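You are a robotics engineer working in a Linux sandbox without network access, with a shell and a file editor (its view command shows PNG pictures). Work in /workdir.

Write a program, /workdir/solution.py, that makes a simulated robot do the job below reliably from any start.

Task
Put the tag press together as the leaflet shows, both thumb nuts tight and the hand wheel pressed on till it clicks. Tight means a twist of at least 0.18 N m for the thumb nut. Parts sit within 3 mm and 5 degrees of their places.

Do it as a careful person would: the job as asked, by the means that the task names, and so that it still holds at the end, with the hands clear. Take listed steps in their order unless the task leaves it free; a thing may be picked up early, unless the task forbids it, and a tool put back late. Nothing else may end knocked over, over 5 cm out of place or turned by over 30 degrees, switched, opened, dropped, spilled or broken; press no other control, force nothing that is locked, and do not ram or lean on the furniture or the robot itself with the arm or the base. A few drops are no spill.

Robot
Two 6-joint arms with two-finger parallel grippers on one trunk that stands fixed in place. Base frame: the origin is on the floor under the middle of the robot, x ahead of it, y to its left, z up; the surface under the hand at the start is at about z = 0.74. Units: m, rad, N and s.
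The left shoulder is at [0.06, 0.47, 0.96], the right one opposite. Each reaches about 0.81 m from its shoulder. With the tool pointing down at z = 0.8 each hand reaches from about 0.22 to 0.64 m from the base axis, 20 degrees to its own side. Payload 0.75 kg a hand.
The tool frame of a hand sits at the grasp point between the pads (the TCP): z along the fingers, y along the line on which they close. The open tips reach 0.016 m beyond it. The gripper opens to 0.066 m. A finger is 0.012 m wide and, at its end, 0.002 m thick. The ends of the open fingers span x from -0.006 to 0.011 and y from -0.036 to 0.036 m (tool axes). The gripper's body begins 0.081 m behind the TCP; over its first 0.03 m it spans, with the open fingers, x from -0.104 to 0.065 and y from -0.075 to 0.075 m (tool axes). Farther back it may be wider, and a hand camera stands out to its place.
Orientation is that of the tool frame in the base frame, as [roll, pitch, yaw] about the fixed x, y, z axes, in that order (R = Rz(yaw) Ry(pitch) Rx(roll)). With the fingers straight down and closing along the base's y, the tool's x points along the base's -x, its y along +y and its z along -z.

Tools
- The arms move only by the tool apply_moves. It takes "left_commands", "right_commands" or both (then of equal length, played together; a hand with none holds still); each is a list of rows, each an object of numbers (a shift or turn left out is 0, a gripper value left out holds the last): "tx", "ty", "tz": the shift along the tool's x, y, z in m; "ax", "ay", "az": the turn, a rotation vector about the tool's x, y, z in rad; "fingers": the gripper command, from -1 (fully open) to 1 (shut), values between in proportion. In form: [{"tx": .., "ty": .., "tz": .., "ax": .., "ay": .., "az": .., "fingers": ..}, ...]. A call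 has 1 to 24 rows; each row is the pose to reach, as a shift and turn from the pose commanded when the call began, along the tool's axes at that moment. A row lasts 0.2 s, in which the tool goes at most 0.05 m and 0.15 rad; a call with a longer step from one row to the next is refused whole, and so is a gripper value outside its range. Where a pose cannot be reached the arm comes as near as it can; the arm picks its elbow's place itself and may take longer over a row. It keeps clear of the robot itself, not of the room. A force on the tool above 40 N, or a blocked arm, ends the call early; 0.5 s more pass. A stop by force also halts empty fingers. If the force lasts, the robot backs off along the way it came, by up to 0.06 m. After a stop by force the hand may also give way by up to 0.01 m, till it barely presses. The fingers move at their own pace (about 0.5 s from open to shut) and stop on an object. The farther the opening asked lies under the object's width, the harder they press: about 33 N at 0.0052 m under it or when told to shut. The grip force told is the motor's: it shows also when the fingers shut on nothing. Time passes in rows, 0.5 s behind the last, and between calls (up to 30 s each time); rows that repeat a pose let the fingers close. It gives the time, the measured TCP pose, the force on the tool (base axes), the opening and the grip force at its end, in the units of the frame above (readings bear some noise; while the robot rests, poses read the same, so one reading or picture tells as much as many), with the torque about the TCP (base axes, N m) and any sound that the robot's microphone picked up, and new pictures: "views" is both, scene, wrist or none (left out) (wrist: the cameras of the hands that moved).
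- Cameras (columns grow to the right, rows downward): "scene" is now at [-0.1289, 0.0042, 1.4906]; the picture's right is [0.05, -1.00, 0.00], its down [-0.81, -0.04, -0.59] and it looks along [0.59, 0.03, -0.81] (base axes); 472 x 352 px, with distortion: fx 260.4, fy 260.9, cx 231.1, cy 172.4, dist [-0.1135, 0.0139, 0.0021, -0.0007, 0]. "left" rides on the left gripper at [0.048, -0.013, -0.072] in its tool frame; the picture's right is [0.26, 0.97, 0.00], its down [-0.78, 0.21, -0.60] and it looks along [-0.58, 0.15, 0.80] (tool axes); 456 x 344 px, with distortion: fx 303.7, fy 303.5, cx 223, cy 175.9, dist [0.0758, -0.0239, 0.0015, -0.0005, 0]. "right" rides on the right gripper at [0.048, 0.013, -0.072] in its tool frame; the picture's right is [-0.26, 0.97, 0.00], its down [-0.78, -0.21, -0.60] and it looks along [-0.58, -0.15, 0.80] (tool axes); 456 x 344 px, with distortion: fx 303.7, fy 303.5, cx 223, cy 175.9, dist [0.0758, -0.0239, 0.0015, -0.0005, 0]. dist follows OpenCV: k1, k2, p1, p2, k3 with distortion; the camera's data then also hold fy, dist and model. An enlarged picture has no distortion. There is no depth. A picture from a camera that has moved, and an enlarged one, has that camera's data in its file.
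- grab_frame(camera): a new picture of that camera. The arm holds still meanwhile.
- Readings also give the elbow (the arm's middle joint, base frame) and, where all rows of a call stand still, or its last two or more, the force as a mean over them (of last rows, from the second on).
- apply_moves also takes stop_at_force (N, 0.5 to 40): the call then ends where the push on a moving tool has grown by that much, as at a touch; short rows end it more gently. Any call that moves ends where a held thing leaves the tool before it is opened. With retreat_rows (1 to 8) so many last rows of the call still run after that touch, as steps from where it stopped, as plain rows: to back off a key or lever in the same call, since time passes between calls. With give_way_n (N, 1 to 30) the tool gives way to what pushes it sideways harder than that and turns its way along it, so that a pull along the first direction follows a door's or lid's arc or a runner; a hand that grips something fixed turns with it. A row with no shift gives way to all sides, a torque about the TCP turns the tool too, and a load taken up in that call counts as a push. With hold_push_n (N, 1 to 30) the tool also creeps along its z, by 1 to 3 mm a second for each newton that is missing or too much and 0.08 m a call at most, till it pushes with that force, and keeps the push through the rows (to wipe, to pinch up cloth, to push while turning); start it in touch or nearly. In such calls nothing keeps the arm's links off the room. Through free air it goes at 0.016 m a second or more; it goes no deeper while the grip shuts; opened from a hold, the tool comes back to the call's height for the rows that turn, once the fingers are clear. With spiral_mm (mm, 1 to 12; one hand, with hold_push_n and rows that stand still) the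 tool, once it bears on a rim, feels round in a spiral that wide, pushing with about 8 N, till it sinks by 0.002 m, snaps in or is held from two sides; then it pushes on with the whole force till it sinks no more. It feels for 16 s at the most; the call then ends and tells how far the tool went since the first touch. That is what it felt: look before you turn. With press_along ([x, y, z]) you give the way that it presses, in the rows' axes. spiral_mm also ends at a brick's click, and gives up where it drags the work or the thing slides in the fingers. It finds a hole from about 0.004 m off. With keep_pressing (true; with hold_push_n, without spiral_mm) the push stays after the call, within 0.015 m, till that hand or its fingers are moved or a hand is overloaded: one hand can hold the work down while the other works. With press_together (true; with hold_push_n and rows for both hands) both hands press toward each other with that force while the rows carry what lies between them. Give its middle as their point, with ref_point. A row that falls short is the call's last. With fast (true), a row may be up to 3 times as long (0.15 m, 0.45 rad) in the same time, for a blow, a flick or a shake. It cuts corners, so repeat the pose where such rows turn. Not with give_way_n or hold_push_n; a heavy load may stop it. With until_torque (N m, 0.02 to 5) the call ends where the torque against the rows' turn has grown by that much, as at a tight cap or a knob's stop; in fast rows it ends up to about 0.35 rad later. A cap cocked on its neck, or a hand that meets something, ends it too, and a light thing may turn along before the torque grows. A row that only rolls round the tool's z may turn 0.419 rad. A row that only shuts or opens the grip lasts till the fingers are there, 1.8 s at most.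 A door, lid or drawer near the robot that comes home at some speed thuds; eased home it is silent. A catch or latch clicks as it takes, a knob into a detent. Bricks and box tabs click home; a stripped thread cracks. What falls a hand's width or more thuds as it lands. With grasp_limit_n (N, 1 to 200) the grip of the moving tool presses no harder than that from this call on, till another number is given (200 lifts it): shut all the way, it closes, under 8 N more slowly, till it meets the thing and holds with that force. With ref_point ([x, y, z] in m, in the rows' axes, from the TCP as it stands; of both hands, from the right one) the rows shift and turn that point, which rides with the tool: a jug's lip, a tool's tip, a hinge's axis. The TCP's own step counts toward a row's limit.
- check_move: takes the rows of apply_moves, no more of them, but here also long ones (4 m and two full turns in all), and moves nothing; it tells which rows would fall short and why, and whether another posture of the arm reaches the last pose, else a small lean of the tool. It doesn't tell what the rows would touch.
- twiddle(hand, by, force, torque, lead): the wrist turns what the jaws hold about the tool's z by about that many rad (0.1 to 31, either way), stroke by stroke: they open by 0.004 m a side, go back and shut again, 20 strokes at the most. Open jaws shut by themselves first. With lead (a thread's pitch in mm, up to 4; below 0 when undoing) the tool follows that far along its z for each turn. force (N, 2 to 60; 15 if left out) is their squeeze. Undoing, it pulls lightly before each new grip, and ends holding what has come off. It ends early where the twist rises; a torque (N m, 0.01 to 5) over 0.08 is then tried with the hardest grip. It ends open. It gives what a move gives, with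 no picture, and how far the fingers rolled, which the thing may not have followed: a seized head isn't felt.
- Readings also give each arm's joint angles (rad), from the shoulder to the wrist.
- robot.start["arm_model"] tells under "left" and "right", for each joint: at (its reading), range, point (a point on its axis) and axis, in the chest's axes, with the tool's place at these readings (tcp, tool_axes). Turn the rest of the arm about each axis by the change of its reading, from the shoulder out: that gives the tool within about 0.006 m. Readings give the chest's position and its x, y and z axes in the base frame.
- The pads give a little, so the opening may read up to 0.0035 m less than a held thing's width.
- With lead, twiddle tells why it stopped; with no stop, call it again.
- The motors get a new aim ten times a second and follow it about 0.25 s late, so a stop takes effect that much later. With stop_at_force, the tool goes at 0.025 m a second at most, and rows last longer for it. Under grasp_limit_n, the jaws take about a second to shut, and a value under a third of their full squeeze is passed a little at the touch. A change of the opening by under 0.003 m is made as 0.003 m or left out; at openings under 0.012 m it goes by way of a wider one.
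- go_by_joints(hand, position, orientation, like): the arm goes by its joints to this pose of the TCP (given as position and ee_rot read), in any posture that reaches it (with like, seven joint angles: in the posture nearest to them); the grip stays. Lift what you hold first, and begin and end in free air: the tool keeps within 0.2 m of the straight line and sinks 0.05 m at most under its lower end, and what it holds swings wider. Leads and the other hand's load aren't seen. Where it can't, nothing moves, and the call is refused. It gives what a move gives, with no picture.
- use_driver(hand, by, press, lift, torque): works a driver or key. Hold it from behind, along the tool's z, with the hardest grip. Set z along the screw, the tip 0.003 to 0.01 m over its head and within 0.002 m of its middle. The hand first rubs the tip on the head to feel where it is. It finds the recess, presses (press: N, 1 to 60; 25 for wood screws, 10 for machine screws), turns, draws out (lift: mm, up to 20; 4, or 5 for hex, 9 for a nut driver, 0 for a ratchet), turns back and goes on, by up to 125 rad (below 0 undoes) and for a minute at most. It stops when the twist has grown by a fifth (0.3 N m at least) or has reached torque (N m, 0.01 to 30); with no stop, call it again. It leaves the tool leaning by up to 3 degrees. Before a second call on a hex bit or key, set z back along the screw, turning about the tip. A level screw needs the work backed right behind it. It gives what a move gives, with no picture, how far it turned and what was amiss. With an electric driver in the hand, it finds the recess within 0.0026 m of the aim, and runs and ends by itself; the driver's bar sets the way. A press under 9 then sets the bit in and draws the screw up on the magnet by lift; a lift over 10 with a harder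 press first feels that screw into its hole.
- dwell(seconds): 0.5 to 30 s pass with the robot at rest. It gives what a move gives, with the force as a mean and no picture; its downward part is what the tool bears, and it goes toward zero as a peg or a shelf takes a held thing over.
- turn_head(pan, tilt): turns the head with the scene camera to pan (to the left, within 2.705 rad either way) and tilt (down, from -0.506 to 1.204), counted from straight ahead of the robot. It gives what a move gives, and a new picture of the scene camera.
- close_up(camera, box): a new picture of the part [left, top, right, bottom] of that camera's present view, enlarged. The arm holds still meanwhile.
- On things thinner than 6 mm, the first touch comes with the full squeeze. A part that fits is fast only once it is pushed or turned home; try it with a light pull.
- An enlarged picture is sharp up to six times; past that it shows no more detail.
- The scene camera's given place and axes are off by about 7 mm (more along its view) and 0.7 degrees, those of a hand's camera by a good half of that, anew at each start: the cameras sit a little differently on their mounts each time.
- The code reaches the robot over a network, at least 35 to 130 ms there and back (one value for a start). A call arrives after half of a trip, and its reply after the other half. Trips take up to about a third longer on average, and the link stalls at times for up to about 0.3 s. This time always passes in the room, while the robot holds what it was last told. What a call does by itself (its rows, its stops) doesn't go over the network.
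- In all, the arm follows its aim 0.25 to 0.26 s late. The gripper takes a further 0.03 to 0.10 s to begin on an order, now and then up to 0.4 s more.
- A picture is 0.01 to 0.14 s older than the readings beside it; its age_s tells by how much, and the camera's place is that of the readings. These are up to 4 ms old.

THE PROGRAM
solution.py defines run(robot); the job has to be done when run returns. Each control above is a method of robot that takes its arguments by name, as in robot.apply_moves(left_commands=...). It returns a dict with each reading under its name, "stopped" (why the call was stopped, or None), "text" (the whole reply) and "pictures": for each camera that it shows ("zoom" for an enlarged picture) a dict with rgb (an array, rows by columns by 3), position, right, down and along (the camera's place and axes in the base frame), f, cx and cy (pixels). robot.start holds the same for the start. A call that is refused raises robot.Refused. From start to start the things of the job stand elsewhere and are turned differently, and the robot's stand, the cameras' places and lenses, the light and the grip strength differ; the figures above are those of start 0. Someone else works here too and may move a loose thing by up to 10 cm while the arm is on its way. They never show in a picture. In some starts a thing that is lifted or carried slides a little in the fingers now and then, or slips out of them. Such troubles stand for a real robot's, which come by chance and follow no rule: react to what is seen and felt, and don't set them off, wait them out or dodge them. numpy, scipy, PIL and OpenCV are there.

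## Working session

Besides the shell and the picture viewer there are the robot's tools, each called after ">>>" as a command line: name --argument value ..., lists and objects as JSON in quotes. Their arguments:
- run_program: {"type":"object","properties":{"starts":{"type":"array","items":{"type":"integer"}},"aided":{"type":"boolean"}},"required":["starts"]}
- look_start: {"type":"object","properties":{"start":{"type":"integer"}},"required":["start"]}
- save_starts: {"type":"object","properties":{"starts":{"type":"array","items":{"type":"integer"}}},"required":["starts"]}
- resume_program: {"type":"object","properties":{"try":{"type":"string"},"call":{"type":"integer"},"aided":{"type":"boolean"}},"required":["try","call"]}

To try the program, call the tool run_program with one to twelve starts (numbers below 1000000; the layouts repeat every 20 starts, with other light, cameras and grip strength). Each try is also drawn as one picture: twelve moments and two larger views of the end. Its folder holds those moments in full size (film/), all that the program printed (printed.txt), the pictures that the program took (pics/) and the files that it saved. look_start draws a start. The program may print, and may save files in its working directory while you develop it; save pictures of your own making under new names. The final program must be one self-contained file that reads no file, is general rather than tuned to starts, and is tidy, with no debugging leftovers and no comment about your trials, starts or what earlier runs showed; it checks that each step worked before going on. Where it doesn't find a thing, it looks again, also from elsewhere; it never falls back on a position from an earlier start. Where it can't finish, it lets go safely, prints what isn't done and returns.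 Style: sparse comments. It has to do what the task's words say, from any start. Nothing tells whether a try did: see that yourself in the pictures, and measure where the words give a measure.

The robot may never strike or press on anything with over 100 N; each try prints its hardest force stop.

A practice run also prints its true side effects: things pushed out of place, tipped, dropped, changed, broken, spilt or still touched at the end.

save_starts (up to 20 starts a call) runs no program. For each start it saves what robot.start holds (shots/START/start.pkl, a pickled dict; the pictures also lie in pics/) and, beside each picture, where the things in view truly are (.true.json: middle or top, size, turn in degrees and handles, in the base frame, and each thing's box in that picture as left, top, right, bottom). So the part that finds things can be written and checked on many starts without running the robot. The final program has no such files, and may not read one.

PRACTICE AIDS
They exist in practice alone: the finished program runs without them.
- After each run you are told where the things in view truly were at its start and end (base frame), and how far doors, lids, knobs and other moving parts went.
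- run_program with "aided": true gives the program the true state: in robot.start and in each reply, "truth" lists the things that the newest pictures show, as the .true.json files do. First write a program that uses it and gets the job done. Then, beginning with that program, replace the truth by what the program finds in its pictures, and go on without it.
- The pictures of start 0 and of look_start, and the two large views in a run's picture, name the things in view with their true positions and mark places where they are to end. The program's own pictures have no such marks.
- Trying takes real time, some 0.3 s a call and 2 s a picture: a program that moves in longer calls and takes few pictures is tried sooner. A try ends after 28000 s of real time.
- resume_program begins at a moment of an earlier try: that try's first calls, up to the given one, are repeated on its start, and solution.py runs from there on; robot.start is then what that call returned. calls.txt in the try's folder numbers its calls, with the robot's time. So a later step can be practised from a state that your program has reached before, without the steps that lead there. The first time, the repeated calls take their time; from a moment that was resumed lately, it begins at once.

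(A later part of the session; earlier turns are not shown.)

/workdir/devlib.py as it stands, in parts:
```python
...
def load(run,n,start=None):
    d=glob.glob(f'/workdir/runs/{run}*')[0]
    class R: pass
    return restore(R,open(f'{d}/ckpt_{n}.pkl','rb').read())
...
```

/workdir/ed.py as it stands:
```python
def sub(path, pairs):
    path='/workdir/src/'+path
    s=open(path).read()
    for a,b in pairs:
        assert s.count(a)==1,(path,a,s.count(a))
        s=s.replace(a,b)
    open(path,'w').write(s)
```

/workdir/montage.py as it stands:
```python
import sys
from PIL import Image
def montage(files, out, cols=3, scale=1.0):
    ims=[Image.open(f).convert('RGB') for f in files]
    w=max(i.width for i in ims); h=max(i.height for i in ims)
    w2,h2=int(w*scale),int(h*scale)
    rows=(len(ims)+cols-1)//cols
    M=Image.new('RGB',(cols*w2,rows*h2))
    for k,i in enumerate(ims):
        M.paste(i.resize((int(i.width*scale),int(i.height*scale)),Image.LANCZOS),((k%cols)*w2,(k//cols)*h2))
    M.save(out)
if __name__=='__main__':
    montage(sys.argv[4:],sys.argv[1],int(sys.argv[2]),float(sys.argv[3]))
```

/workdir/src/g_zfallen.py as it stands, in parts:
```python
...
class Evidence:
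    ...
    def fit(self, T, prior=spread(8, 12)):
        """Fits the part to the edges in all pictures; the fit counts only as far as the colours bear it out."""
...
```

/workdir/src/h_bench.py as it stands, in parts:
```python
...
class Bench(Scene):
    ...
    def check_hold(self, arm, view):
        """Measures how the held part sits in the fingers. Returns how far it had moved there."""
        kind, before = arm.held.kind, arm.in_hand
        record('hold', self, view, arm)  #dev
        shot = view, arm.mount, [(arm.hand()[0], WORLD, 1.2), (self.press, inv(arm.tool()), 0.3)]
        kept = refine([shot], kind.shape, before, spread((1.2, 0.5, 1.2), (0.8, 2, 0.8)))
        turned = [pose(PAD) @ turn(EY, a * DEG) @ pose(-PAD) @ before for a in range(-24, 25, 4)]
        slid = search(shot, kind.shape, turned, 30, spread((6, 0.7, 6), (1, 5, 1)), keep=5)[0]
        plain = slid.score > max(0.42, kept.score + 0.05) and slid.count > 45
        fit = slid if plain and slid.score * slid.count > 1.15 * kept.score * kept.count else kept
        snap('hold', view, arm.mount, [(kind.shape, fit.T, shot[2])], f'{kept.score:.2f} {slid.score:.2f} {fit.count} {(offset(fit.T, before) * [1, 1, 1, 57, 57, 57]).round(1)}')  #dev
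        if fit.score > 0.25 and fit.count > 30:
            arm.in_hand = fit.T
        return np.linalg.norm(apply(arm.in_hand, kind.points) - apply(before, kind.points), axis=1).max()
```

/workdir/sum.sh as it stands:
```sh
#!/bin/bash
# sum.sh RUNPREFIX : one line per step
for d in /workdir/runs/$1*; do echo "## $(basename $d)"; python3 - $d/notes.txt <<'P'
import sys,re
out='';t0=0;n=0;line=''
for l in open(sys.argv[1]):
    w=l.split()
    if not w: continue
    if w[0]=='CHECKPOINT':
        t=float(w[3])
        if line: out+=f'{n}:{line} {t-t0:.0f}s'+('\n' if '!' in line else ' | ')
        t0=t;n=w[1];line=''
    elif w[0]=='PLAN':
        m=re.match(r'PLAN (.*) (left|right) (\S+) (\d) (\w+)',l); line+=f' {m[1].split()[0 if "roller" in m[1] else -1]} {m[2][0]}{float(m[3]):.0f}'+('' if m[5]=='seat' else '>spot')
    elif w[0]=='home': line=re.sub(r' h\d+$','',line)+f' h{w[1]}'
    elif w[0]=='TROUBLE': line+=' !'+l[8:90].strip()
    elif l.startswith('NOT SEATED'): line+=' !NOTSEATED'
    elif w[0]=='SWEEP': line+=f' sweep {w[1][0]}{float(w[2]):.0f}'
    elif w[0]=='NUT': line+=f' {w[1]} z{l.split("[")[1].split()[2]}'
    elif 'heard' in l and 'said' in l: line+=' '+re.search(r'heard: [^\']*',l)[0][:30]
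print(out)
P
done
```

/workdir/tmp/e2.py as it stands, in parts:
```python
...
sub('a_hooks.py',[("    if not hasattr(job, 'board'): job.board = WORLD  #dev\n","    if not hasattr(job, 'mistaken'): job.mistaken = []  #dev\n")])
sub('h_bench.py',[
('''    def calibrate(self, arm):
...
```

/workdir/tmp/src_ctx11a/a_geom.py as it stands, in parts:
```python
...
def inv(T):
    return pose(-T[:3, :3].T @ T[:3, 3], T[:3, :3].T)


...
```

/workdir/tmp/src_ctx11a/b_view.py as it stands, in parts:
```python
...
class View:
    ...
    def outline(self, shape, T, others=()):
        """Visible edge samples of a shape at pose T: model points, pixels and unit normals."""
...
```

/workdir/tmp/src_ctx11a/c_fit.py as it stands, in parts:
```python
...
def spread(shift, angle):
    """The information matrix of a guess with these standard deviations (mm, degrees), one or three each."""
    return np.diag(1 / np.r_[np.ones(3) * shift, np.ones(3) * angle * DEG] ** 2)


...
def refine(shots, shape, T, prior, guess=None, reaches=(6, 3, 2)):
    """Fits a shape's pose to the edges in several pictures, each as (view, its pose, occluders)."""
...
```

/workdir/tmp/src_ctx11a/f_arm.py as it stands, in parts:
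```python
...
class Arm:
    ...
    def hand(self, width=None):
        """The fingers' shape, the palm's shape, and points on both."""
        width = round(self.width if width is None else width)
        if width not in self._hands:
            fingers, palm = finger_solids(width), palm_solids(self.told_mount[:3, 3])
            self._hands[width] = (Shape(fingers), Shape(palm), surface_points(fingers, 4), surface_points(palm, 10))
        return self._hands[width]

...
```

>>> run_program --starts '[55,59,60,61,63,66,67,77,78,73]'

```text
start 55: the program ran to its end; ended at 1353 s after 699 calls; force stops 0; side effects: none; picture: runs/053_start55/film.png
truly, at the start (base frame, m): forked bearing middle [0.367, 0.159, 0.772], turned 59.0 degrees; brass pressure block middle [0.301, 0.06, 0.755], turned 175.0 degrees; forked bearing middle [0.342, 0.207, 0.772], turned 7.0 degrees; brass pressure block middle [0.351, -0.176, 0.755], turned 93.0 degrees; black roller middle [0.415, 0.215, 0.76], turned 0.0 degrees; steel roller middle [0.475, 0.204, 0.76], turned 1.0 degrees; press bed plate middle [0.54, 0.222, 0.76], turned 0.0 degrees; press bridge middle [0.538, -0.12, 0.76], turned -90.0 degrees; thumb nut middle [0.567, -0.214, 0.754], turned 80.0 degrees; thumb nut middle [0.325, -0.229, 0.754], turned -117.0 degrees; hand wheel middle [0.352, -0.117, 0.76], turned -158.0 degrees; tag press frame middle [0.45, 0.04, 0.807], turned -90.0 degrees; tag press board middle [0.44, 0.04, 0.748], turned -90.0 degrees; tea towel middle [0.643, 0.477, 0.762], its own corners [[0.779, 0.491, 0.741], [0.659, 0.539, 0.741], [0.516, 0.393, 0.741], [0.623, 0.53, 0.77]], 20% lying open; tag press leaflet middle [0.727, 0.016, 0.873], turned -85.0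 degrees
truly, at the end (base frame, m): forked bearing middle [0.45, -0.009, 0.796], turned -93.0 degrees; brass pressure block middle [0.454, 0.077, 0.835], turned 87.0 degrees; forked bearing middle [0.454, 0.077, 0.796], turned -93.0 degrees; brass pressure block middle [0.45, -0.01, 0.835], turned -93.0 degrees; black roller middle [0.452, 0.034, 0.785], turned -3.0 degrees; steel roller middle [0.452, 0.024, 0.821], turned -3.0 degrees; press bed plate middle [0.454, 0.034, 0.803], turned -93.0 degrees; press bridge middle [0.453, 0.034, 0.85], turned -93.0 degrees; thumb nut middle [0.47, -0.01, 0.862], turned 92.0 degrees; thumb nut middle [0.434, 0.078, 0.862], turned 180.0 degrees; hand wheel middle [0.449, -0.044, 0.821], turned 178.0 degrees; tea towel middle [0.643, 0.477, 0.762], its own corners [[0.779, 0.491, 0.741], [0.659, 0.539, 0.741], [0.516, 0.393, 0.741], [0.623, 0.53, 0.77]], 20% lying open
The press is assembled.

start 59: the program ran to its end; ended at 1249 s after 614 calls; force stops 0; side effects: none; picture: runs/053_start59/film.png
truly, at the start (base frame, m): forked bearing middle [0.295, 0.115, 0.772], turned -90.0 degrees; brass pressure block middle [0.268, -0.267, 0.755], turned 26.0 degrees; forked bearing middle [0.297, 0.227, 0.772], turned -50.0 degrees; brass pressure block middle [0.335, -0.176, 0.755], turned -173.0 degrees; black roller middle [0.365, 0.165, 0.76], turned 0.0 degrees; steel roller middle [0.425, 0.154, 0.76], turned 1.0 degrees; press bed plate middle [0.49, 0.172, 0.76], turned 0.0 degrees; press bridge middle [0.488, -0.17, 0.76], turned -90.0 degrees; thumb nut middle [0.264, 0.018, 0.754], turned -127.0 degrees; thumb nut middle [0.281, -0.142, 0.754], turned -104.0 degrees; hand wheel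 middle [0.466, -0.269, 0.76], turned 180.0 degrees; tag press frame middle [0.4, -0.01, 0.807], turned -90.0 degrees; tag press board middle [0.39, -0.01, 0.748], turned -90.0 degrees; tea towel middle [0.593, 0.427, 0.762], its own corners [[0.729, 0.441, 0.741], [0.609, 0.489, 0.741], [0.466, 0.343, 0.741], [0.573, 0.48, 0.77]], 20% lying open; tag press leaflet middle [0.685, -0.023, 0.873], turned -86.0 degrees
truly, at the end (base frame, m): forked bearing middle [0.4, 0.033, 0.796], turned -90.0 degrees; brass pressure block middle [0.4, 0.033, 0.835], turned -90.0 degrees; forked bearing middle [0.4, -0.054, 0.796], turned 90.0 degrees; brass pressure block middle [0.4, -0.053, 0.835], turned -90.0 degrees; black roller middle [0.4, -0.011, 0.785], turned 180.0 degrees; steel roller middle [0.4, -0.02, 0.821], turned 0.0 degrees; press bed plate middle [0.4, -0.01, 0.803], turned 90.0 degrees; press bridge middle [0.4, -0.009, 0.85], turned -90.0 degrees; thumb nut middle [0.38, 0.033, 0.862], turned -159.0 degrees; thumb nut middle [0.42, -0.053, 0.862], turned -146.0 degrees; hand wheel middle [0.4, -0.087, 0.821], turned 0.0 degrees; tea towel middle [0.593, 0.427, 0.762], its own corners [[0.729, 0.441, 0.741], [0.609, 0.489, 0.741], [0.466, 0.343, 0.741], [0.573, 0.48, 0.77]], 20% lying open
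The press is assembled.

start 60: the program ran to its end; ended at 1512 s after 773 calls; force stops 0; side effects: none; picture: runs/053_start60/film.png
truly, at the start (base frame, m): forked bearing middle [0.394, 0.287, 0.772], turned 124.0 degrees; brass pressure block middle [0.433, -0.159, 0.755], turned 166.0 degrees; forked bearing middle [0.381, 0.34, 0.772], turned 156.0 degrees; brass pressure block middle [0.523, -0.019, 0.755], turned 99.0 degrees; black roller middle [0.465, 0.265, 0.76], turned 0.0 degrees; steel roller middle [0.525, 0.255, 0.76], turned 1.0 degrees; press bed plate middle [0.59, 0.272, 0.76], turned 0.0 degrees; press bridge middle [0.588, -0.07, 0.76], turned -90.0 degrees; thumb nut middle [0.449, -0.091, 0.754], turned -21.0 degrees; thumb nut middle [0.347, 0.158, 0.754], turned -158.0 degrees; hand wheel middle [0.533, -0.21, 0.757], turned 148.0 degrees; tag press frame middle [0.5, 0.09, 0.807], turned -90.0 degrees; tag press board middle [0.49, 0.09, 0.748], turned -90.0 degrees
truly, at the end (base frame, m): forked bearing middle [0.5, 0.134, 0.796], turned -90.0 degrees; brass pressure block middle [0.501, 0.133, 0.835], turned 90.0 degrees; forked bearing middle [0.5, 0.047, 0.796], turned 90.0 degrees; brass pressure block middle [0.5, 0.047, 0.835], turned 90.0 degrees; black roller middle [0.5, 0.09, 0.785], turned 180.0 degrees; steel roller middle [0.5, 0.081, 0.821], turned 0.0 degrees; press bed plate middle [0.501, 0.09, 0.803], turned 90.0 degrees; press bridge middle [0.501, 0.091, 0.85], turned -90.0 degrees; thumb nut middle [0.52, 0.047, 0.862], turned 29.0 degrees; thumb nut middle [0.48, 0.133, 0.862], turned -75.0 degrees; hand wheel middle [0.499, 0.013, 0.821], turned 180.0 degrees
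The press is assembled.

start 61: the program ran to its end; ended at 1207 s after 599 calls; force stops 0; side effects: none; picture: runs/053_start61/film.png
truly, at the start (base frame, m): forked bearing middle [0.366, 0.05, 0.772], turned 28.0 degrees; brass pressure block middle [0.474, -0.292, 0.755], turned 138.0 degrees; forked bearing middle [0.344, 0.156, 0.772], turned 51.0 degrees; brass pressure block middle [0.384, -0.317, 0.755], turned -168.0 degrees; black roller middle [0.415, 0.115, 0.76], turned 0.0 degrees; steel roller middle [0.475, 0.104, 0.76], turned 1.0 degrees; press bed plate middle [0.54, 0.122, 0.76], turned 0.0 degrees; press bridge middle [0.538, -0.22, 0.76], turned -90.0 degrees; thumb nut middle [0.317, -0.298, 0.754], turned 127.0 degrees; thumb nut middle [0.325, -0.232, 0.754], turned 172.0 degrees; hand wheel middle [0.317, -0.108, 0.76], turned -110.0 degrees; tag press frame middle [0.45, -0.06, 0.807], turned -90.0 degrees; tag press board middle [0.44, -0.06, 0.748], turned -90.0 degrees; tea towel middle [0.643, 0.377, 0.762], its own corners [[0.779, 0.391, 0.741], [0.659, 0.439, 0.741], [0.516, 0.293, 0.741], [0.623, 0.43, 0.77]], 20% lying open; tag press leaflet middle [0.702, -0.049, 0.873], turned -90.0 degrees
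truly, at the end (base frame, m): forked bearing middle [0.449, -0.104, 0.796], turned -90.0 degrees; forked bearing middle [0.449, -0.018, 0.796], turned -90.0 degrees; brass pressure block middle [0.449, -0.018, 0.835], turned 90.0 degrees; black roller middle [0.449, -0.06, 0.785], turned 0.0 degrees; steel roller middle [0.449, -0.07, 0.821], turned -1.0 degrees; press bed plate middle [0.45, -0.06, 0.803], turned 90.0 degrees; press bridge middle [0.449, -0.062, 0.85], turned -90.0 degrees; thumb nut middle [0.429, -0.018, 0.862], turned -26.0 degrees; thumb nut middle [0.469, -0.104, 0.862], turned 152.0 degrees; hand wheel middle [0.448, -0.138, 0.821], turned 179.0 degrees; tea towel middle [0.643, 0.377, 0.762], its own corners [[0.779, 0.391, 0.741], [0.659, 0.439, 0.741], [0.516, 0.293, 0.741], [0.623, 0.43, 0.77]], 20% lying open
The press is assembled.

start 63: the program ran to its end; ended at 1512 s after 795 calls; force stops 0; side effects: none; picture: runs/053_start63/film.png
truly, at the start (base frame, m): forked bearing middle [0.395, 0.065, 0.772], turned -90.0 degrees; brass pressure block middle [0.539, -0.345, 0.754], turned 151.0 degrees; forked bearing middle [0.41, 0.157, 0.772], turned 152.0 degrees; brass pressure block middle [0.361, -0.329, 0.755], turned -117.0 degrees; black roller middle [0.465, 0.115, 0.76], turned 0.0 degrees; steel roller middle [0.525, 0.105, 0.76], turned 1.0 degrees; press bed plate middle [0.59, 0.122, 0.76], turned 0.0 degrees; press bridge middle [0.588, -0.22, 0.76], turned -90.0 degrees; thumb nut middle [0.401, -0.23, 0.754], turned 6.0 degrees; thumb nut middle [0.498, -0.231, 0.754], turned -153.0 degrees; hand wheel middle [0.445, -0.362, 0.757], turned 117.0 degrees; tag press frame middle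 [0.5, -0.06, 0.807], turned -90.0 degrees; tag press board middle [0.49, -0.06, 0.748], turned -90.0 degrees; tag press leaflet middle [0.759, -0.062, 0.873], turned -88.0 degrees
truly, at the end (base frame, m): forked bearing middle [0.5, -0.102, 0.796], turned -89.0 degrees; brass pressure block middle [0.499, -0.016, 0.835], turned -90.0 degrees; forked bearing middle [0.499, -0.016, 0.796], turned 90.0 degrees; black roller middle [0.499, -0.058, 0.785], turned 0.0 degrees; steel roller middle [0.5, -0.069, 0.821], turned 0.0 degrees; press bed plate middle [0.499, -0.06, 0.803], turned 90.0 degrees; press bridge middle [0.498, -0.059, 0.85], turned -89.0 degrees; thumb nut middle [0.479, -0.017, 0.862], turned 47.0 degrees; thumb nut middle [0.519, -0.102, 0.862], turned 43.0 degrees; hand wheel middle [0.5, -0.137, 0.821], turned 0.0 degrees
The press is assembled.

start 66: the program ran to its end; ended at 2267 s after 1151 calls; force stops 0; side effects: none; picture: runs/053_start66/film.png
truly, at the start (base frame, m): forked bearing middle [0.395, 0.115, 0.772], turned -90.0 degrees; brass pressure block middle [0.363, -0.023, 0.755], turned 87.0 degrees; forked bearing middle [0.382, 0.057, 0.772], turned 178.0 degrees; brass pressure block middle [0.368, -0.24, 0.755], turned -160.0 degrees; black roller middle [0.465, 0.165, 0.76], turned 0.0 degrees; steel roller middle [0.525, 0.154, 0.76], turned 1.0 degrees; press bed plate middle [0.59, 0.172, 0.76], turned 0.0 degrees; press bridge middle [0.588, -0.17, 0.76], turned -90.0 degrees; thumb nut middle [0.533, -0.281, 0.754], turned 18.0 degrees; thumb nut middle [0.459, -0.264, 0.754], turned 28.0 degrees; hand wheel middle [0.506, -0.194, 0.76], turned -16.0 degrees; tag press frame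 middle [0.5, -0.01, 0.807], turned -90.0 degrees; tag press board middle [0.49, -0.01, 0.748], turned -90.0 degrees
truly, at the end (base frame, m): forked bearing middle [0.51, 0.024, 0.796], turned -95.0 degrees; brass pressure block middle [0.51, 0.024, 0.835], turned 85.0 degrees; forked bearing middle [0.503, -0.062, 0.796], turned 85.0 degrees; black roller middle [0.507, -0.019, 0.785], turned 175.0 degrees; steel roller middle [0.505, -0.029, 0.821], turned -5.0 degrees; press bed plate middle [0.507, -0.019, 0.803], turned 85.0 degrees; press bridge middle [0.506, -0.02, 0.85], turned -95.0 degrees; thumb nut middle [0.49, 0.026, 0.862], turned -43.0 degrees; thumb nut middle [0.522, -0.064, 0.862], turned 53.0 degrees; hand wheel middle [0.499, -0.096, 0.821], turned 175.0 degrees
Trying again: the forked bearing has slid in the fingers
Trying again: the brass block is not where it was seen
The press is assembled.

start 67: the program ran to its end; ended at 1628 s after 852 calls; force stops 0; side effects: none; picture: runs/053_start67/film.png
truly, at the start (base frame, m): forked bearing middle [0.383, 0.186, 0.772], turned -117.0 degrees; brass pressure block middle [0.527, -0.255, 0.752], turned 48.0 degrees; forked bearing middle [0.395, 0.225, 0.772], turned -90.0 degrees; brass pressure block middle [0.346, -0.019, 0.755], turned -89.0 degrees; black roller middle [0.465, 0.215, 0.76], turned -1.0 degrees; steel roller middle [0.525, 0.204, 0.76], turned 1.0 degrees; press bed plate middle [0.59, 0.222, 0.76], turned 0.0 degrees; press bridge middle [0.588, -0.12, 0.76], turned -90.0 degrees; thumb nut middle [0.37, 0.04, 0.754], turned 66.0 degrees; thumb nut middle [0.59, -0.21, 0.754], turned -89.0 degrees; hand wheel middle [0.446,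 -0.199, 0.76], turned 58.0 degrees; tag press frame middle [0.5, 0.04, 0.807], turned -90.0 degrees; tag press board middle [0.49, 0.04, 0.748], turned -90.0 degrees; tea towel middle [0.693, 0.477, 0.762], its own corners [[0.829, 0.491, 0.741], [0.709, 0.539, 0.741], [0.566, 0.393, 0.741], [0.673, 0.53, 0.77]], 20% lying open
truly, at the end (base frame, m): forked bearing middle [0.498, 0.084, 0.796], turned 90.0 degrees; brass pressure block middle [0.497, -0.002, 0.835], turned -90.0 degrees; forked bearing middle [0.498, -0.002, 0.796], turned 90.0 degrees; brass pressure block middle [0.497, 0.084, 0.835], turned -90.0 degrees; black roller middle [0.498, 0.04, 0.785], turned 0.0 degrees; steel roller middle [0.498, 0.03, 0.821], turned 0.0 degrees; press bed plate middle [0.499, 0.04, 0.803], turned 90.0 degrees; press bridge middle [0.498, 0.041, 0.85], turned -90.0 degrees; thumb nut middle [0.478, 0.084, 0.862], turned 47.0 degrees; thumb nut middle [0.517, -0.002, 0.862], turned -42.0 degrees; hand wheel middle [0.498, -0.038, 0.821], turned -180.0 degrees
The press is assembled.

start 77: the program ran to its end; ended at 1413 s after 781 calls; force stops 0; side effects: none; picture: runs/053_start77/film.png
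truly, at the start (base frame, m): forked bearing middle [0.402, 0.039, 0.772], turned 81.0 degrees; brass pressure block middle [0.375, -0.063, 0.755], turned 110.0 degrees; forked bearing middle [0.407, 0.111, 0.772], turned 96.0 degrees; brass pressure block middle [0.402, -0.296, 0.755], turned 26.0 degrees; black roller middle [0.465, 0.115, 0.76], turned 0.0 degrees; steel roller middle [0.525, 0.104, 0.76], turned 1.0 degrees; press bed plate middle [0.59, 0.122, 0.76], turned 0.0 degrees; press bridge middle [0.588, -0.22, 0.76], turned -90.0 degrees; thumb nut middle [0.465, -0.243, 0.754], turned -8.0 degrees; thumb nut middle [0.336, -0.211, 0.751], turned 92.0 degrees; hand wheel middle [0.519, -0.337, 0.76], turned -49.0 degrees; tag press frame middle [0.5, -0.06, 0.807], turned -90.0 degrees; tag press board middle [0.49, -0.06, 0.748], turned -90.0 degrees
truly, at the end (base frame, m): forked bearing middle [0.502, -0.104, 0.796], turned 90.0 degrees; brass pressure block middle [0.503, -0.017, 0.835], turned 89.0 degrees; forked bearing middle [0.502, -0.017, 0.796], turned 89.0 degrees; brass pressure block middle [0.501, -0.103, 0.835], turned -90.0 degrees; black roller middle [0.502, -0.06, 0.785], turned 0.0 degrees; steel roller middle [0.502, -0.07, 0.821], turned 179.0 degrees; press bed plate middle [0.503, -0.061, 0.803], turned 89.0 degrees; press bridge middle [0.502, -0.061, 0.85], turned -90.0 degrees; thumb nut middle [0.522, -0.104, 0.862], turned 33.0 degrees; thumb nut middle [0.483, -0.017, 0.862], turned -105.0 degrees; hand wheel middle [0.501, -0.138, 0.821], turned 179.0 degrees
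The press is assembled.

start 78: the program ran to its end; ended at 1676 s after 915 calls; force stops 0; side effects: none; picture: runs/053_start78/film.png
truly, at the start (base frame, m): forked bearing middle [0.399, 0.052, 0.772], turned 8.0 degrees; brass pressure block middle [0.435, -0.38, 0.749], turned -168.0 degrees; forked bearing middle [0.406, 0.187, 0.772], turned -98.0 degrees; brass pressure block middle [0.363, -0.113, 0.755], turned -4.0 degrees; black roller middle [0.465, 0.115, 0.76], turned -1.0 degrees; steel roller middle [0.525, 0.104, 0.76], turned 1.0 degrees; press bed plate middle [0.59, 0.122, 0.76], turned 0.0 degrees; press bridge middle [0.588, -0.22, 0.76], turned -90.0 degrees; thumb nut middle [0.369, -0.23, 0.754], turned 52.0 degrees; thumb nut middle [0.425, -0.257, 0.754], turned -106.0 degrees; hand wheel middle [0.559, -0.339, 0.76], turned 27.0 degrees; tag press frame middle [0.5, -0.06, 0.807], turned -90.0 degrees; tag press board middle [0.49, -0.06, 0.748], turned -90.0 degrees; tea towel middle [0.693, 0.377, 0.762], its own corners [[0.829, 0.391, 0.741], [0.709, 0.439, 0.741], [0.566, 0.293, 0.741], [0.673, 0.43, 0.77]], 20% lying open
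truly, at the end (base frame, m): forked bearing middle [0.494, -0.093, 0.796], turned -89.0 degrees; brass pressure block middle [0.493, -0.007, 0.835], turned 91.0 degrees; forked bearing middle [0.493, -0.007, 0.796], turned -89.0 degrees; black roller middle [0.493, -0.049, 0.785], turned 1.0 degrees; steel roller middle [0.493, -0.06, 0.821], turned 1.0 degrees; press bed plate middle [0.495, -0.05, 0.803], turned 91.0 degrees; press bridge middle [0.492, -0.051, 0.85], turned -89.0 degrees; thumb nut middle [0.473, -0.007, 0.862], turned -36.0 degrees; thumb nut middle [0.514, -0.093, 0.862], turned -59.0 degrees; hand wheel middle [0.494, -0.128, 0.821], turned -179.0 degrees
The press is assembled.

start 73: the program ran to its end; ended at 1483 s after 720 calls; force stops 0; side effects: none; picture: runs/053_start73/film.png
truly, at the start (base frame, m): forked bearing middle [0.366, 0.052, 0.772], turned 101.0 degrees; brass pressure block middle [0.443, -0.177, 0.755], turned 152.0 degrees; forked bearing middle [0.349, 0.172, 0.772], turned 159.0 degrees; brass pressure block middle [0.274, -0.31, 0.75], turned 0.0 degrees; black roller middle [0.415, 0.115, 0.76], turned -1.0 degrees; steel roller middle [0.475, 0.105, 0.76], turned 1.0 degrees; press bed plate middle [0.54, 0.122, 0.76], turned 0.0 degrees; press bridge middle [0.538, -0.22, 0.76], turned -90.0 degrees; thumb nut middle [0.342, -0.288, 0.754], turned 103.0 degrees; thumb nut middle [0.507, -0.309, 0.754], turned -83.0 degrees; hand wheel middle [0.308, -0.073, 0.76], turned 92.0 degrees; tag press frame middle [0.45, -0.06, 0.807], turned -90.0 degrees; tag press board middle [0.44, -0.06, 0.748], turned -90.0 degrees
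truly, at the end (base frame, m): forked bearing middle [0.449, -0.018, 0.796], turned 90.0 degrees; brass pressure block middle [0.449, -0.018, 0.835], turned -90.0 degrees; black roller middle [0.449, -0.061, 0.785], turned 180.0 degrees; steel roller middle [0.449, -0.071, 0.821], turned 0.0 degrees; press bed plate middle [0.449, -0.062, 0.803], turned 90.0 degrees; press bridge middle [0.448, -0.062, 0.85], turned 90.0 degrees; thumb nut middle [0.468, -0.105, 0.862], turned 179.0 degrees; thumb nut middle [0.429, -0.018, 0.862], turned -98.0 degrees; hand wheel middle [0.448, -0.139, 0.821], turned 0.0 degrees; tea towel middle [0.643, 0.377, 0.762], its own corners [[0.779, 0.391, 0.741], [0.659, 0.439, 0.741], [0.516, 0.293, 0.741], [0.623, 0.431, 0.77]], 20% lying open
Trying again: the brass block had to be drawn clear first
The press is assembled.
```

```bash
cd /workdir && cp -r src tmp/src_ctx11b && ./sum.sh 053 | cut -c1-900
```

```text
## 053_start55
9: bearing l3 h1 103s | 58: bearing l5 h1 63s | 96: black l4 h1 68s | 134: plate l8 h2 71s | 174: steel l3 h1 53s | 207: block l4 h1 62s | 240: block r5 h1 83s | 286: bridge r6 h2 72s | 324: nut r3 h1 41s | 352: sweep r120 True z115.17 360s | 536: nut r4 h1 48s | 566: sweep l300 True z114.66 218s | 647: wheel r2 h1 heard: snap 80s | 
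## 053_start59
9: bearing l3 h1 105s | 57: bearing l4 h1 71s | 99: black l4 h3 90s | 147: plate l5 h1 64s | 182: steel l3 h7 97s | 243: block r4 h1 100s | 289: block r5 h2 67s | 328: bridge r5 h1 61s | 359: nut r3 h1 40s | 387: sweep r300 True z114.92 201s | 462: nut l3 h1 54s | 495: sweep l300 True z114.88 188s | 561: wheel r2 h1 heard: snap 83s | 
## 053_start60
9: bearing l3 h4 131s | 72: bearing l3 h1 58s | 110: black l3 h2 78s | 153: plate l8 plate l11 h1 77s | 192: steel l3 h2 60s | 229: block r7>spot 80s | 262: block l4 h1 76s | 299: block r11>spot 51s | 323: block l5 h1 51s | 354: bridge r10 h1 49s | 383: nut l3 h1 44s | 411: sweep l300 True z115.12 192s | 488: nut r4 h2 69s | 526: sweep l120 True z113.89 383s | 718: wheel r3 h2 heard: snap 84s | 
## 053_start61
9: bearing r3 h2 115s | 62: bearing l4 h1 89s | 113: black l6>spot 63s | 136: black r3 h1 56s | 170: plate l9 plate l15 h1 65s | 207: steel l4 h5 74s | 250: block r4 h1 56s | 281: block r5 h1 56s | 314: bridge r5 52s | 338: nut r2 h1 42s | 367: sweep r300 True z115.29 186s | 435: nut r3 h2 54s | 471: sweep r300 True z114.91 193s | 546: wheel r2 h1 heard: snap 78s | 
## 053_start63
9: bearing l4 h1 103s | 58: bearing r4 h2 98s | 114: black l6>spot 54s | 136: black r4 h3 98s | 190: plate l12 h1 57s | 222: steel l7 h1 60s | 255: block r4 h1 57s | 286: block r5 h1 54s | 319: bridge r6 h1 58s | 349: nut r3 h1 48s | 379: sweep r150 True z115.06 308s | 533: nut r3 h2 48s | 565: sweep r120 True z115.56 359s | 743: wheel r3 h1 heard: snap 80s | 
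## 053_start66
9: bearing r3 h1 100s | 57: bearing l4 !the forked bearing has slid in the fingers 348s
239: bearing l4 h2 87s | 284: black l8 h3 106s | 335: plate l18>spot plate l18 66s | 364: plate l10 h1 61s | 397: steel l5 h2 63s | 430: block r5 !the brass block is not where it was seen 84s
469: block r5 h4 124s | 514: block l5 h2 72s | 556: bridge r8 h1 59s | 587: nut r3 h1 41s | 615: sweep r120 True z115.14 364s | 788: nut r4 h14 179s | 882: sweep l90 True z115.49 397s | 1095: wheel r2 h1 heard: snap 89s | 
## 053_start67
9: bearing l3 h2 113s | 64: bearing l4 h1 66s | 103: black l4 h1 64s | 139: plate l8 h2 69s | 176: steel l4 h4 77s | 220: block l4 h1 62s | 254: block r6 h2 91s | 303: bridge r9 h1 60s | 337: nut l3 h2 60s | 373: sweep l300 True z115.33 194s | 445: nut r4 h17 194s | 548: sweep l90 True z115.51 439s | 786: wheel r3 h2 heard: snap 110s | 
## 053_start73
9: bearing r3 h1 101s | 57: bearing l4 h1 88s | 107: black l6>spot 62s | 129: black r3 h1 58s | 164: plate l10 h2 66s | 201: steel l4 h5 84s | 247: block r4 h1 61s | 278: block r9>spot block r7 !the brass block had to be drawn clear first 100s
325: block r14>spot 62s | 345: block r10>spot 46s | 367: block r5 h1 48s | 399: bridge r4 h1 58s | 430: nut r3 h1 42s | 459: sweep r300 True z114.72 192s | 528: nut r3 h8 109s | 591: sweep r300 True z115.29 195s | 663: wheel r2 h2 heard: snap 82s | 
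## 053_start77
9: bearing r4 h1 98s | 57: bearing l4 h1 88s | 107: black l6>spot 44s | 127: black r3 h2 69s | 167: plate l12 h1 58s | 201: steel l7 49s | 222: steel r3 h3 58s | 258: block r4 h1 54s | 290: block r5 h2 60s | 328: bridge r5 h2 70s | 365: nut r3 h1 39s | 393: sweep r180 True z115.48 266s | 537: nut r3 h1 46s | 568: sweep r120 True z115.59 284s | 718: wheel r3 h3 heard: snap 100s | 
## 053_start78
9: bearing r3 h1 100s | 57: bearing l4 h1 88s | 107: black l6>spot 56s | 130: black r3 h2 77s | 175: plate l12 h2 62s | 211: steel l7 51s | 232: steel r3 h2 53s | 265: block r4 h1 60s | 298: block r5 h7 129s | 364: bridge r6 h1 58s | 395: nut r3 h3 65s | 436: sweep r120 True z114.53 321s | 613: nut r3 h8 102s | 671: sweep r120 True z115.08 351s | 865: wheel r3 h1 heard: snap 74s | 
```

```bash
cd /workdir && awk '/^CHECKPOINT 57 /{f=1} f{print} /^TROUBLE/{if(f)exit}' runs/053_start66/notes.txt | grep -v "feed\|travel" | cut -c1-130 | head -100
```

```text
CHECKPOINT 57 t 109.00 cpu 26.54 16:28:14
===== a forked bearing is not in its place
PLAN forked bearing left 3.65 1 seat [ 0. 43. 50.] grip [ 11.49   0.    24.38 173.87   0.   -46.59] tool [-116.39  124.91   50.23 
  [s025_sight] 0.65 1245 [-8.1  8.6 -7.1  1.4  0.4 -0.4]
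  [s026_sight] 0.58 1167 [ 4.7  4.4 -1.6  0.2 -0.4  0.2]
  [s027_sight] 0.58 847 [ 0.7  1.9 -0.4 -0.2 -0.3  0.1]
  [s028_sight] 0.61 1412 [-0.5  0.2  0.7  0.   0.2 -0. ]
  [s029_sight] 0.61 876 [ 0.1 -0.5  0.2 -0.1  0.1 -0.1]
tips [0.72 0.7  0.58 0.72 0.73] [0.76 3.49 6.53] [0.08 0.01 0.25]
tips [0.72 0.7  0.58 0.72 0.73] [0.76 3.49 6.53] [0.08 0.01 0.26]
tips [0.72 0.7  0.58 0.72 0.73] [0.76 3.49 6.53] [0.08 0.01 0.26]
tips [0.72 0.69 0.57 0.72 0.73] [0.78 3.49 6.51] [0.07 0.02 0.24]
tips [0.72 0.69 0.57 0.72 0.73] [0.78 3.49 6.51] [0.08 0.02 0.24]
tips [0.72 0.69 0.57 0.72 0.73] [0.78 3.49 6.5 ] [0.07 0.02 0.23]
  [s030_tips] 0.72
  [s031_tips] 0.70
  [s032_tips] 0.58
  [s033_tips] 0.72
  [s034_tips] 0.73
calibrated left [-0.35  0.1  -0.45  1.07 -1.05 -0.42] [ 2.06 -8.62 -0.24] [-0.13 -0.02  0.22] [-3.11  3.16 -4.87] [ 0.08 -0.23 -0.
track 0.53 1555 [-0.04  0.13  0.   -0.   -0.   -0.04]
  locate 0.64 376 other 0.64 377 True
  lying 0.65 0.64 [ 0.72  0.12 -0.52 -0.19  0.24 -0.22]
  [s035_locate] 0.65 378 [ 0.2 -0.9  0.8 -0.5  0.3 -0.4]
  lying 0.67 0.66 [ 0.17  0.02 -0.14 -0.04  0.09 -0.07]
  [s036_locate] 0.67 365 [-0.4 -0.1 -0.1 -0.1 -0.  -0.3]
  approach [-1.32 -1.54 -0.79  0.26  0.06  0.02] [-4.48  6.12  3.2 ]
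GRASP forked bearing miss [-1.32 -1.54 -0.79  0.26  0.06  0.02] after [-2.17 -1.42 -0.49  0.02 -0.1  -0.18] width 19.10 20.40 32.6
  [s037_hold] 0.65 0.65 247 [-1.   0.3  0.1 -1.2 -0.1  0.4]
sight_near 196.26 [ -2.33 -25.1   -3.81   0.     0.     0.  ]
  [s038_sight] 0.60 336 [-0.1  0.6  0.1  0.2  0.1  0.3]
  [s039_hold] 0.68 0.68 241 [ 0.1 -0.1 -0.   0.2  0.1  0.1]
  [s040_sight] 0.59 289 [ 0.3  0.1  0.1  0.1 -0.1 -0.1]
  [s041_hold] 0.68 0.69 224 [-0.1  0.   0.1 -0.  -0.2  0. ]
  [s042_sight] 0.65 348 [-0.  -0.2  0.1 -0.   0.1 -0. ]
  held up 1 74.64 [ 0.58 -0.62] aimed [0. 0.]
  [s043_hold] 0.61 0.83 81 [ -1.7   1.1  -4.5  -2.4 -11.6  -3.1]
  [s044_sight] 0.51 245 [ 0.5  0.2 -0.6 -0.  -0.1 -0.1]
  held up 2 5.52 [-1.49  0.73] aimed [-0.25  0.5 ]
  held up 3 3.55 [-2.15  0.37] aimed [0. 0.]
  [s045_hold] 0.88 0.88 88 [-0.1 -0.2 -0.1  0.  -0.4 -0.2]
  [s046_sight] 0.49 214 [ 0.9 -0.4  0.4  0.1  0.6 -0.1]
  held up 4 3.45 [-1.58 -0.06] aimed [0. 0.]
  held up 5 2.99 [-1.04 -0.42] aimed [0.25 0.  ]
  [s047_hold] 0.87 0.86 87 [-0.1 -0.  -0.4  0.1 -0.7 -0.1]
  [s048_sight] 0.51 214 [ 0.7 -1.1 -0.6 -0.2  0.4 -0.4]
  held up 6 3.65 [-1.42 -0.07] aimed [0.5 0. ]
  [s049_hold] 0.84 0.86 89 [ 0.1  0.  -0.6  0.1 -1.1 -0.2]
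  [s050_sight] 0.51 218 [ 0.5 -0.2 -0.2  0.   0.4 -0.3]
  held up 7 3.96 [-1.8  -0.15] aimed [0.25 0.  ]
  held up 8 3.65 [ 0.04 -1.01] aimed [0.25 0.  ]
  held up 9 3.77 [ 0.9  -1.63] aimed [0.25 0.5 ]
  [s051_hold] 0.86 0.87 89 [-0.3 -0.   0.1 -0.2 -0.3  0.1]
  [s052_sight] 0.47 217 [ 1.8 -1.5 -0.3 -0.1  0.6 -0.9]
  held up 10 3.59 [-1.   -0.02] aimed [0.25 0.5 ]
track 0.52 1569 [ 6.35 -3.93 -0.   -0.    0.   -2.32]
sight_near 196.26 [ 0.16 24.75 -6.12  0.    0.    0.  ]
  [s053_sight] 0.64 403 [-4.3  3.5 -1.2  0.1 -0.   0.8]
  [s054_hold] 0.63 0.70 249 [-1.  -0.7  3.7  0.8  0.5  1.7]
  [s055_sight] 0.63 429 [ 0.1  0.1  0.2 -0.2 -0.4  0.2]
  held up 11 76.66 [ 2.37 -0.69] aimed [0.75 0.  ]
  [s056_hold] 0.63 0.84 72 [ 2.   0.6 -4.8 -0.8 -4.  -1.7]
  [s057_sight] 0.50 222 [-1.4  0.5 -0.1 -0.1  0.3  0.3]
  held up 12 4.88 [-4.08  0.25] aimed [0. 0.]
  [s058_hold] 0.77 0.82 100 [ 0.3  0.1  0.3  0.2 -0.6 -0.6]
  [s059_sight] 0.32 226 [ 2.8 -1.7  2.4 -0.2 -0.2  0.3]
  held up 13 4.12 [-0.26 -1.16] aimed [0. 0.]
  held up 14 4.02 [-0.02 -1.  ] aimed [0.   0.25]
  held up 15 4.02 [ 0.28 -1.36] aimed [0.  0.5]
  [s060_hold] 0.70 0.86 99 [-3.8  0.7  9.9 -0.4 -3.   0.1]
  [s061_sight] 0.38 219 [ 3.2 -2.   3.4 -0.3  0.1  0.6]
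TROUBLE the forked bearing has slid in the fingers 
```

```bash
cd /workdir && f=""; for i in 41 43 44 45 56 60; do f="$f $(ls runs/053_start66/s$(printf %03d $i)_*.jpg)"; done; python3 montage.py tmp/a.png 3 0.75 $f; awk '/^CHECKPOINT 57 /{f=1} f&&/held up 1 /{g=1} g{print} /held up 4 /{if(g)exit}' runs/053_start66/notes.txt | cut -c1-130
```

```text
  held up 1 74.64 [ 0.58 -0.62] aimed [0. 0.]
    feed 80.50 False [-1.02 -1.02 83.72 -0.41 -0.17 -0.06] [-3.28  3.11  1.38]
    feed 80.50 True [-2.24  0.95 75.1   0.28  0.47  0.16] [-4.69  5.84  1.15]
    feed 71.50 False [-0.64  0.33 70.23 -0.12  0.01 -0.15] [-2.03  2.45  1.48]
    feed 58.23 False [-0.63 -0.28 60.56 -0.07  0.14  0.07] [-0.88 -0.39  4.19]
    feed 48.56 False [-0.6  -0.19 50.53 -0.37 -0.25 -0.  ] [ 0.32 -1.95  3.35]
    feed 38.53 False [-0.66 -0.29 42.43 -0.42 -0.41 -0.02] [ 0.45 -1.61  3.54]
    feed 38.53 True [-0.98  0.42 33.94  0.32  0.27 -0.23] [-4.83  6.01  1.9 ]
    feed 21.94 False [-0.57 -0.37 24.82  0.17  0.17 -0.01] [-0.35 -0.67  4.22]
    feed 12.82 False [-0.47 -0.17 16.32  0.17  0.12 -0.16] [-1.15  0.29  4.72]
    feed 4.50 False [-0.66  0.23  5.35  0.17 -0.27 -0.35] [-1.58  1.4   3.02]
    feed -2.50 False [-0.5  -0.35  0.35 -0.18 -0.2  -0.03] [-4.67  4.43  3.41]
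    feed -2.50 True [-0.35 -0.3   0.15 -0.08 -0.32 -0.09] [-7.8   8.49  8.4 ]
  [s043_hold] 0.61 0.83 81 [ -1.7   1.1  -4.5  -2.4 -11.6  -3.1]
  [s044_sight] 0.51 245 [ 0.5  0.2 -0.6 -0.  -0.1 -0.1]
  held up 2 5.52 [-1.49  0.73] aimed [-0.25  0.5 ]
    feed 4.50 False [-2.85  1.21  3.9   0.84  0.52 -0.17] [-10.22   7.99  10.14]
    feed -2.50 False [-2.5   0.76  3.71  0.61  0.38  0.28] [-4.96  3.28 11.08]
    feed -2.50 True [-2.15  0.37  3.55  0.39  0.27  0.22] [-0.36 -2.2  12.69]
  held up 3 3.55 [-2.15  0.37] aimed [0. 0.]
    feed 4.50 False [-0.3  -0.29 11.8  -0.27 -0.5   0.03] [-1.66  1.28  6.7 ]
    feed 4.50 True [-0.87 -0.32  4.79  0.11  0.11  0.25] [-8.54 10.5   1.31]
    feed -2.50 False [-0.66 -0.45  4.19  0.04  0.12  0.23] [-8.26  8.67  5.9 ]
    feed -2.50 True [-0.29 -0.37  4.05  0.01 -0.34  0.01] [-7.69  6.72 12.12]
  [s045_hold] 0.88 0.88 88 [-0.1 -0.2 -0.1  0.  -0.4 -0.2]
  [s046_sight] 0.49 214 [ 0.9 -0.4  0.4  0.1  0.6 -0.1]
  held up 4 3.45 [-1.58 -0.06] aimed [0. 0.]
```

View /workdir/tmp/a.png

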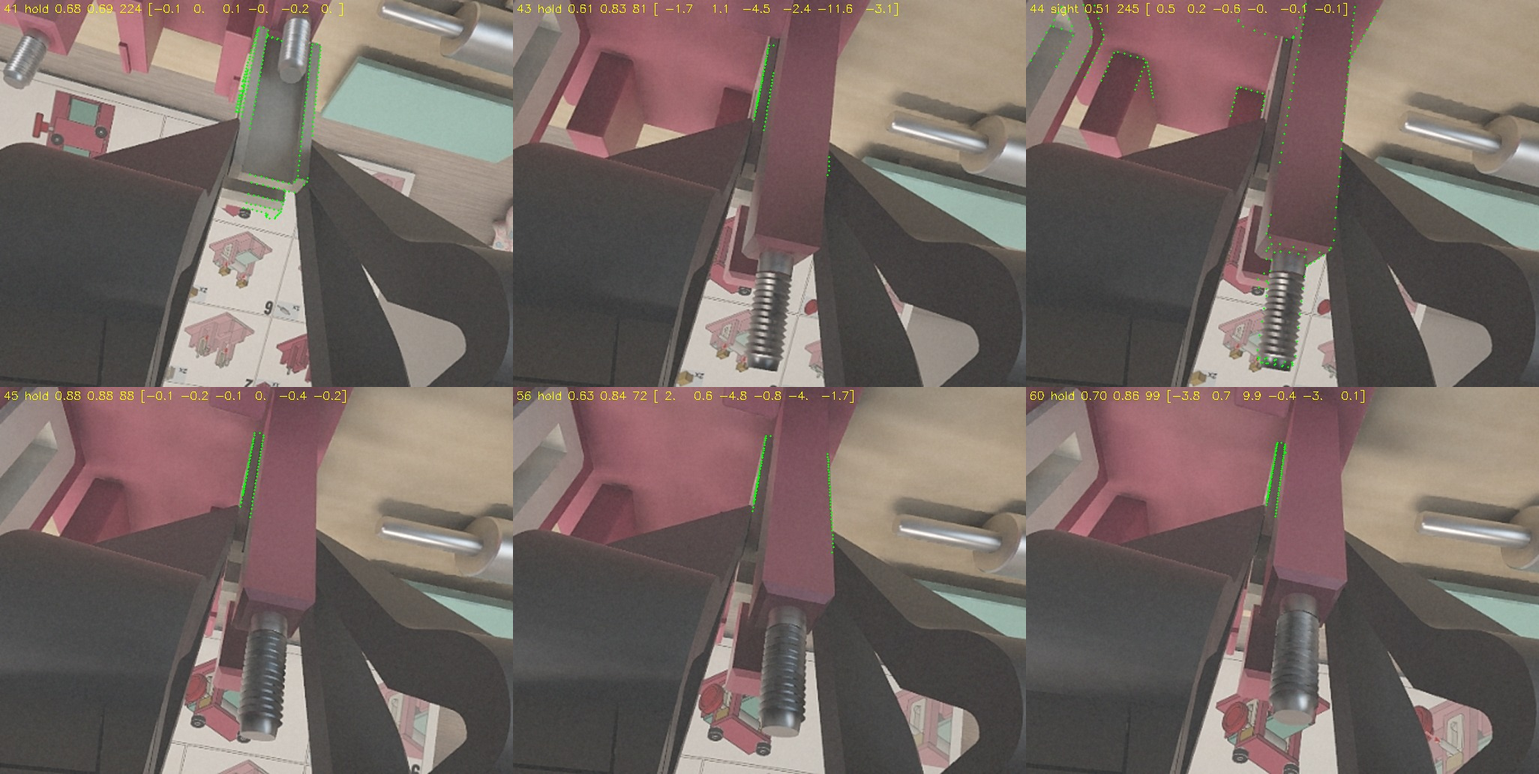

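```bash
cd /workdir && python3 - <<'E'
from ed import sub
sub('h_bench.py',[("""        kept = refine([shot], kind.shape, before, spread((1.2, 0.5, 1.2), (0.8, 2, 0.8)))
""","""        whole = len(view.outline(kind.shape, inv(arm.mount) @ before, [(arm.hand()[0], inv(arm.mount), 1.2)])[0])
        kept = refine([shot], kind.shape, before, spread((1.2, 0.5, 1.2), (0.8, 2, 0.8)))
"""),("""        if fit.score > 0.25 and fit.count > 30:
""","""        if fit.score > 0.25 and min(fit.count, kept.count) > max(30, 0.6 * whole):
""")])
E
cat > /tmp/t4.py <<'E'
import pickle,numpy as np,collections
R=pickle.load(open('/workdir/tmp/hold.pkl','rb'))
by=collections.defaultdict(list)
for f,k,p,a,b in R: by[k].append(b[1]/max(a[1],1))
for k,v in by.items(): v=np.array(v); print(k,len(v),'hidden:',np.sort(v[v<0.75]).round(2))
E
python3 /tmp/t4.py; for s in 55 66 78 77 67; do echo "## $s"; grep -E "^CHECKPOINT|^track" runs/053_start$s/notes.txt | python3 -c "
import sys,re,numpy as np
ck=''
for l in sys.stdin:
    if l.startswith('CHECK'): ck=l.split()[1]
    else:
        x=np.array(l.split('[')[1].replace(']','').split(),float)
        if np.abs(x[[0,1,5]]).max()>1.2: print(' ',ck,x[[0,1,5]],end='')
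print()"; done
```

```text
forked bearing 120 hidden: [0.16 0.17 0.25 0.25 0.26 0.35 0.35 0.36 0.36 0.36 0.36 0.38 0.39 0.41
 0.41 0.42 0.43 0.43 0.46 0.46 0.48 0.49 0.52 0.55 0.56 0.66 0.69 0.72
 0.74 0.74 0.74]
black roller 43 hidden: [0.06 0.38 0.42 0.47 0.49 0.5  0.51 0.53 0.54 0.56 0.58 0.58 0.59 0.59
 0.59 0.63 0.72 0.72]
bed plate 54 hidden: []
steel roller 90 hidden: []
brass block 122 hidden: [0.3  0.37 0.45 0.46 0.47 0.51 0.51 0.52 0.52 0.53 0.53 0.54 0.54 0.57
 0.6  0.6  0.6  0.6  0.62 0.62 0.64 0.67 0.69 0.69 0.73]
bridge 44 hidden: []
thumb nut 111 hidden: []
hand wheel 37 hidden: []
## 55
  536 [ 2.38 -7.48 -2.62]
## 66
  57 [ 6.35 -3.93 -2.32]  57 [ 1.21  2.41 -1.24]  788 [-1.41 -7.95 -2.44]
## 78
  232 [ 1.24 -2.93 -1.82]  613 [ 0.52 -2.32  0.43]  865 [-9.11 10.96  0.06]
## 77
  127 [-3.44  1.09  0.65]  222 [ 6.67 -1.14 -0.76]  537 [ 0.93 -2.87  0.53]  718 [-0.03  1.81 -0.92]
## 67
  786 [-2.43 -0.5  -0.78]
```

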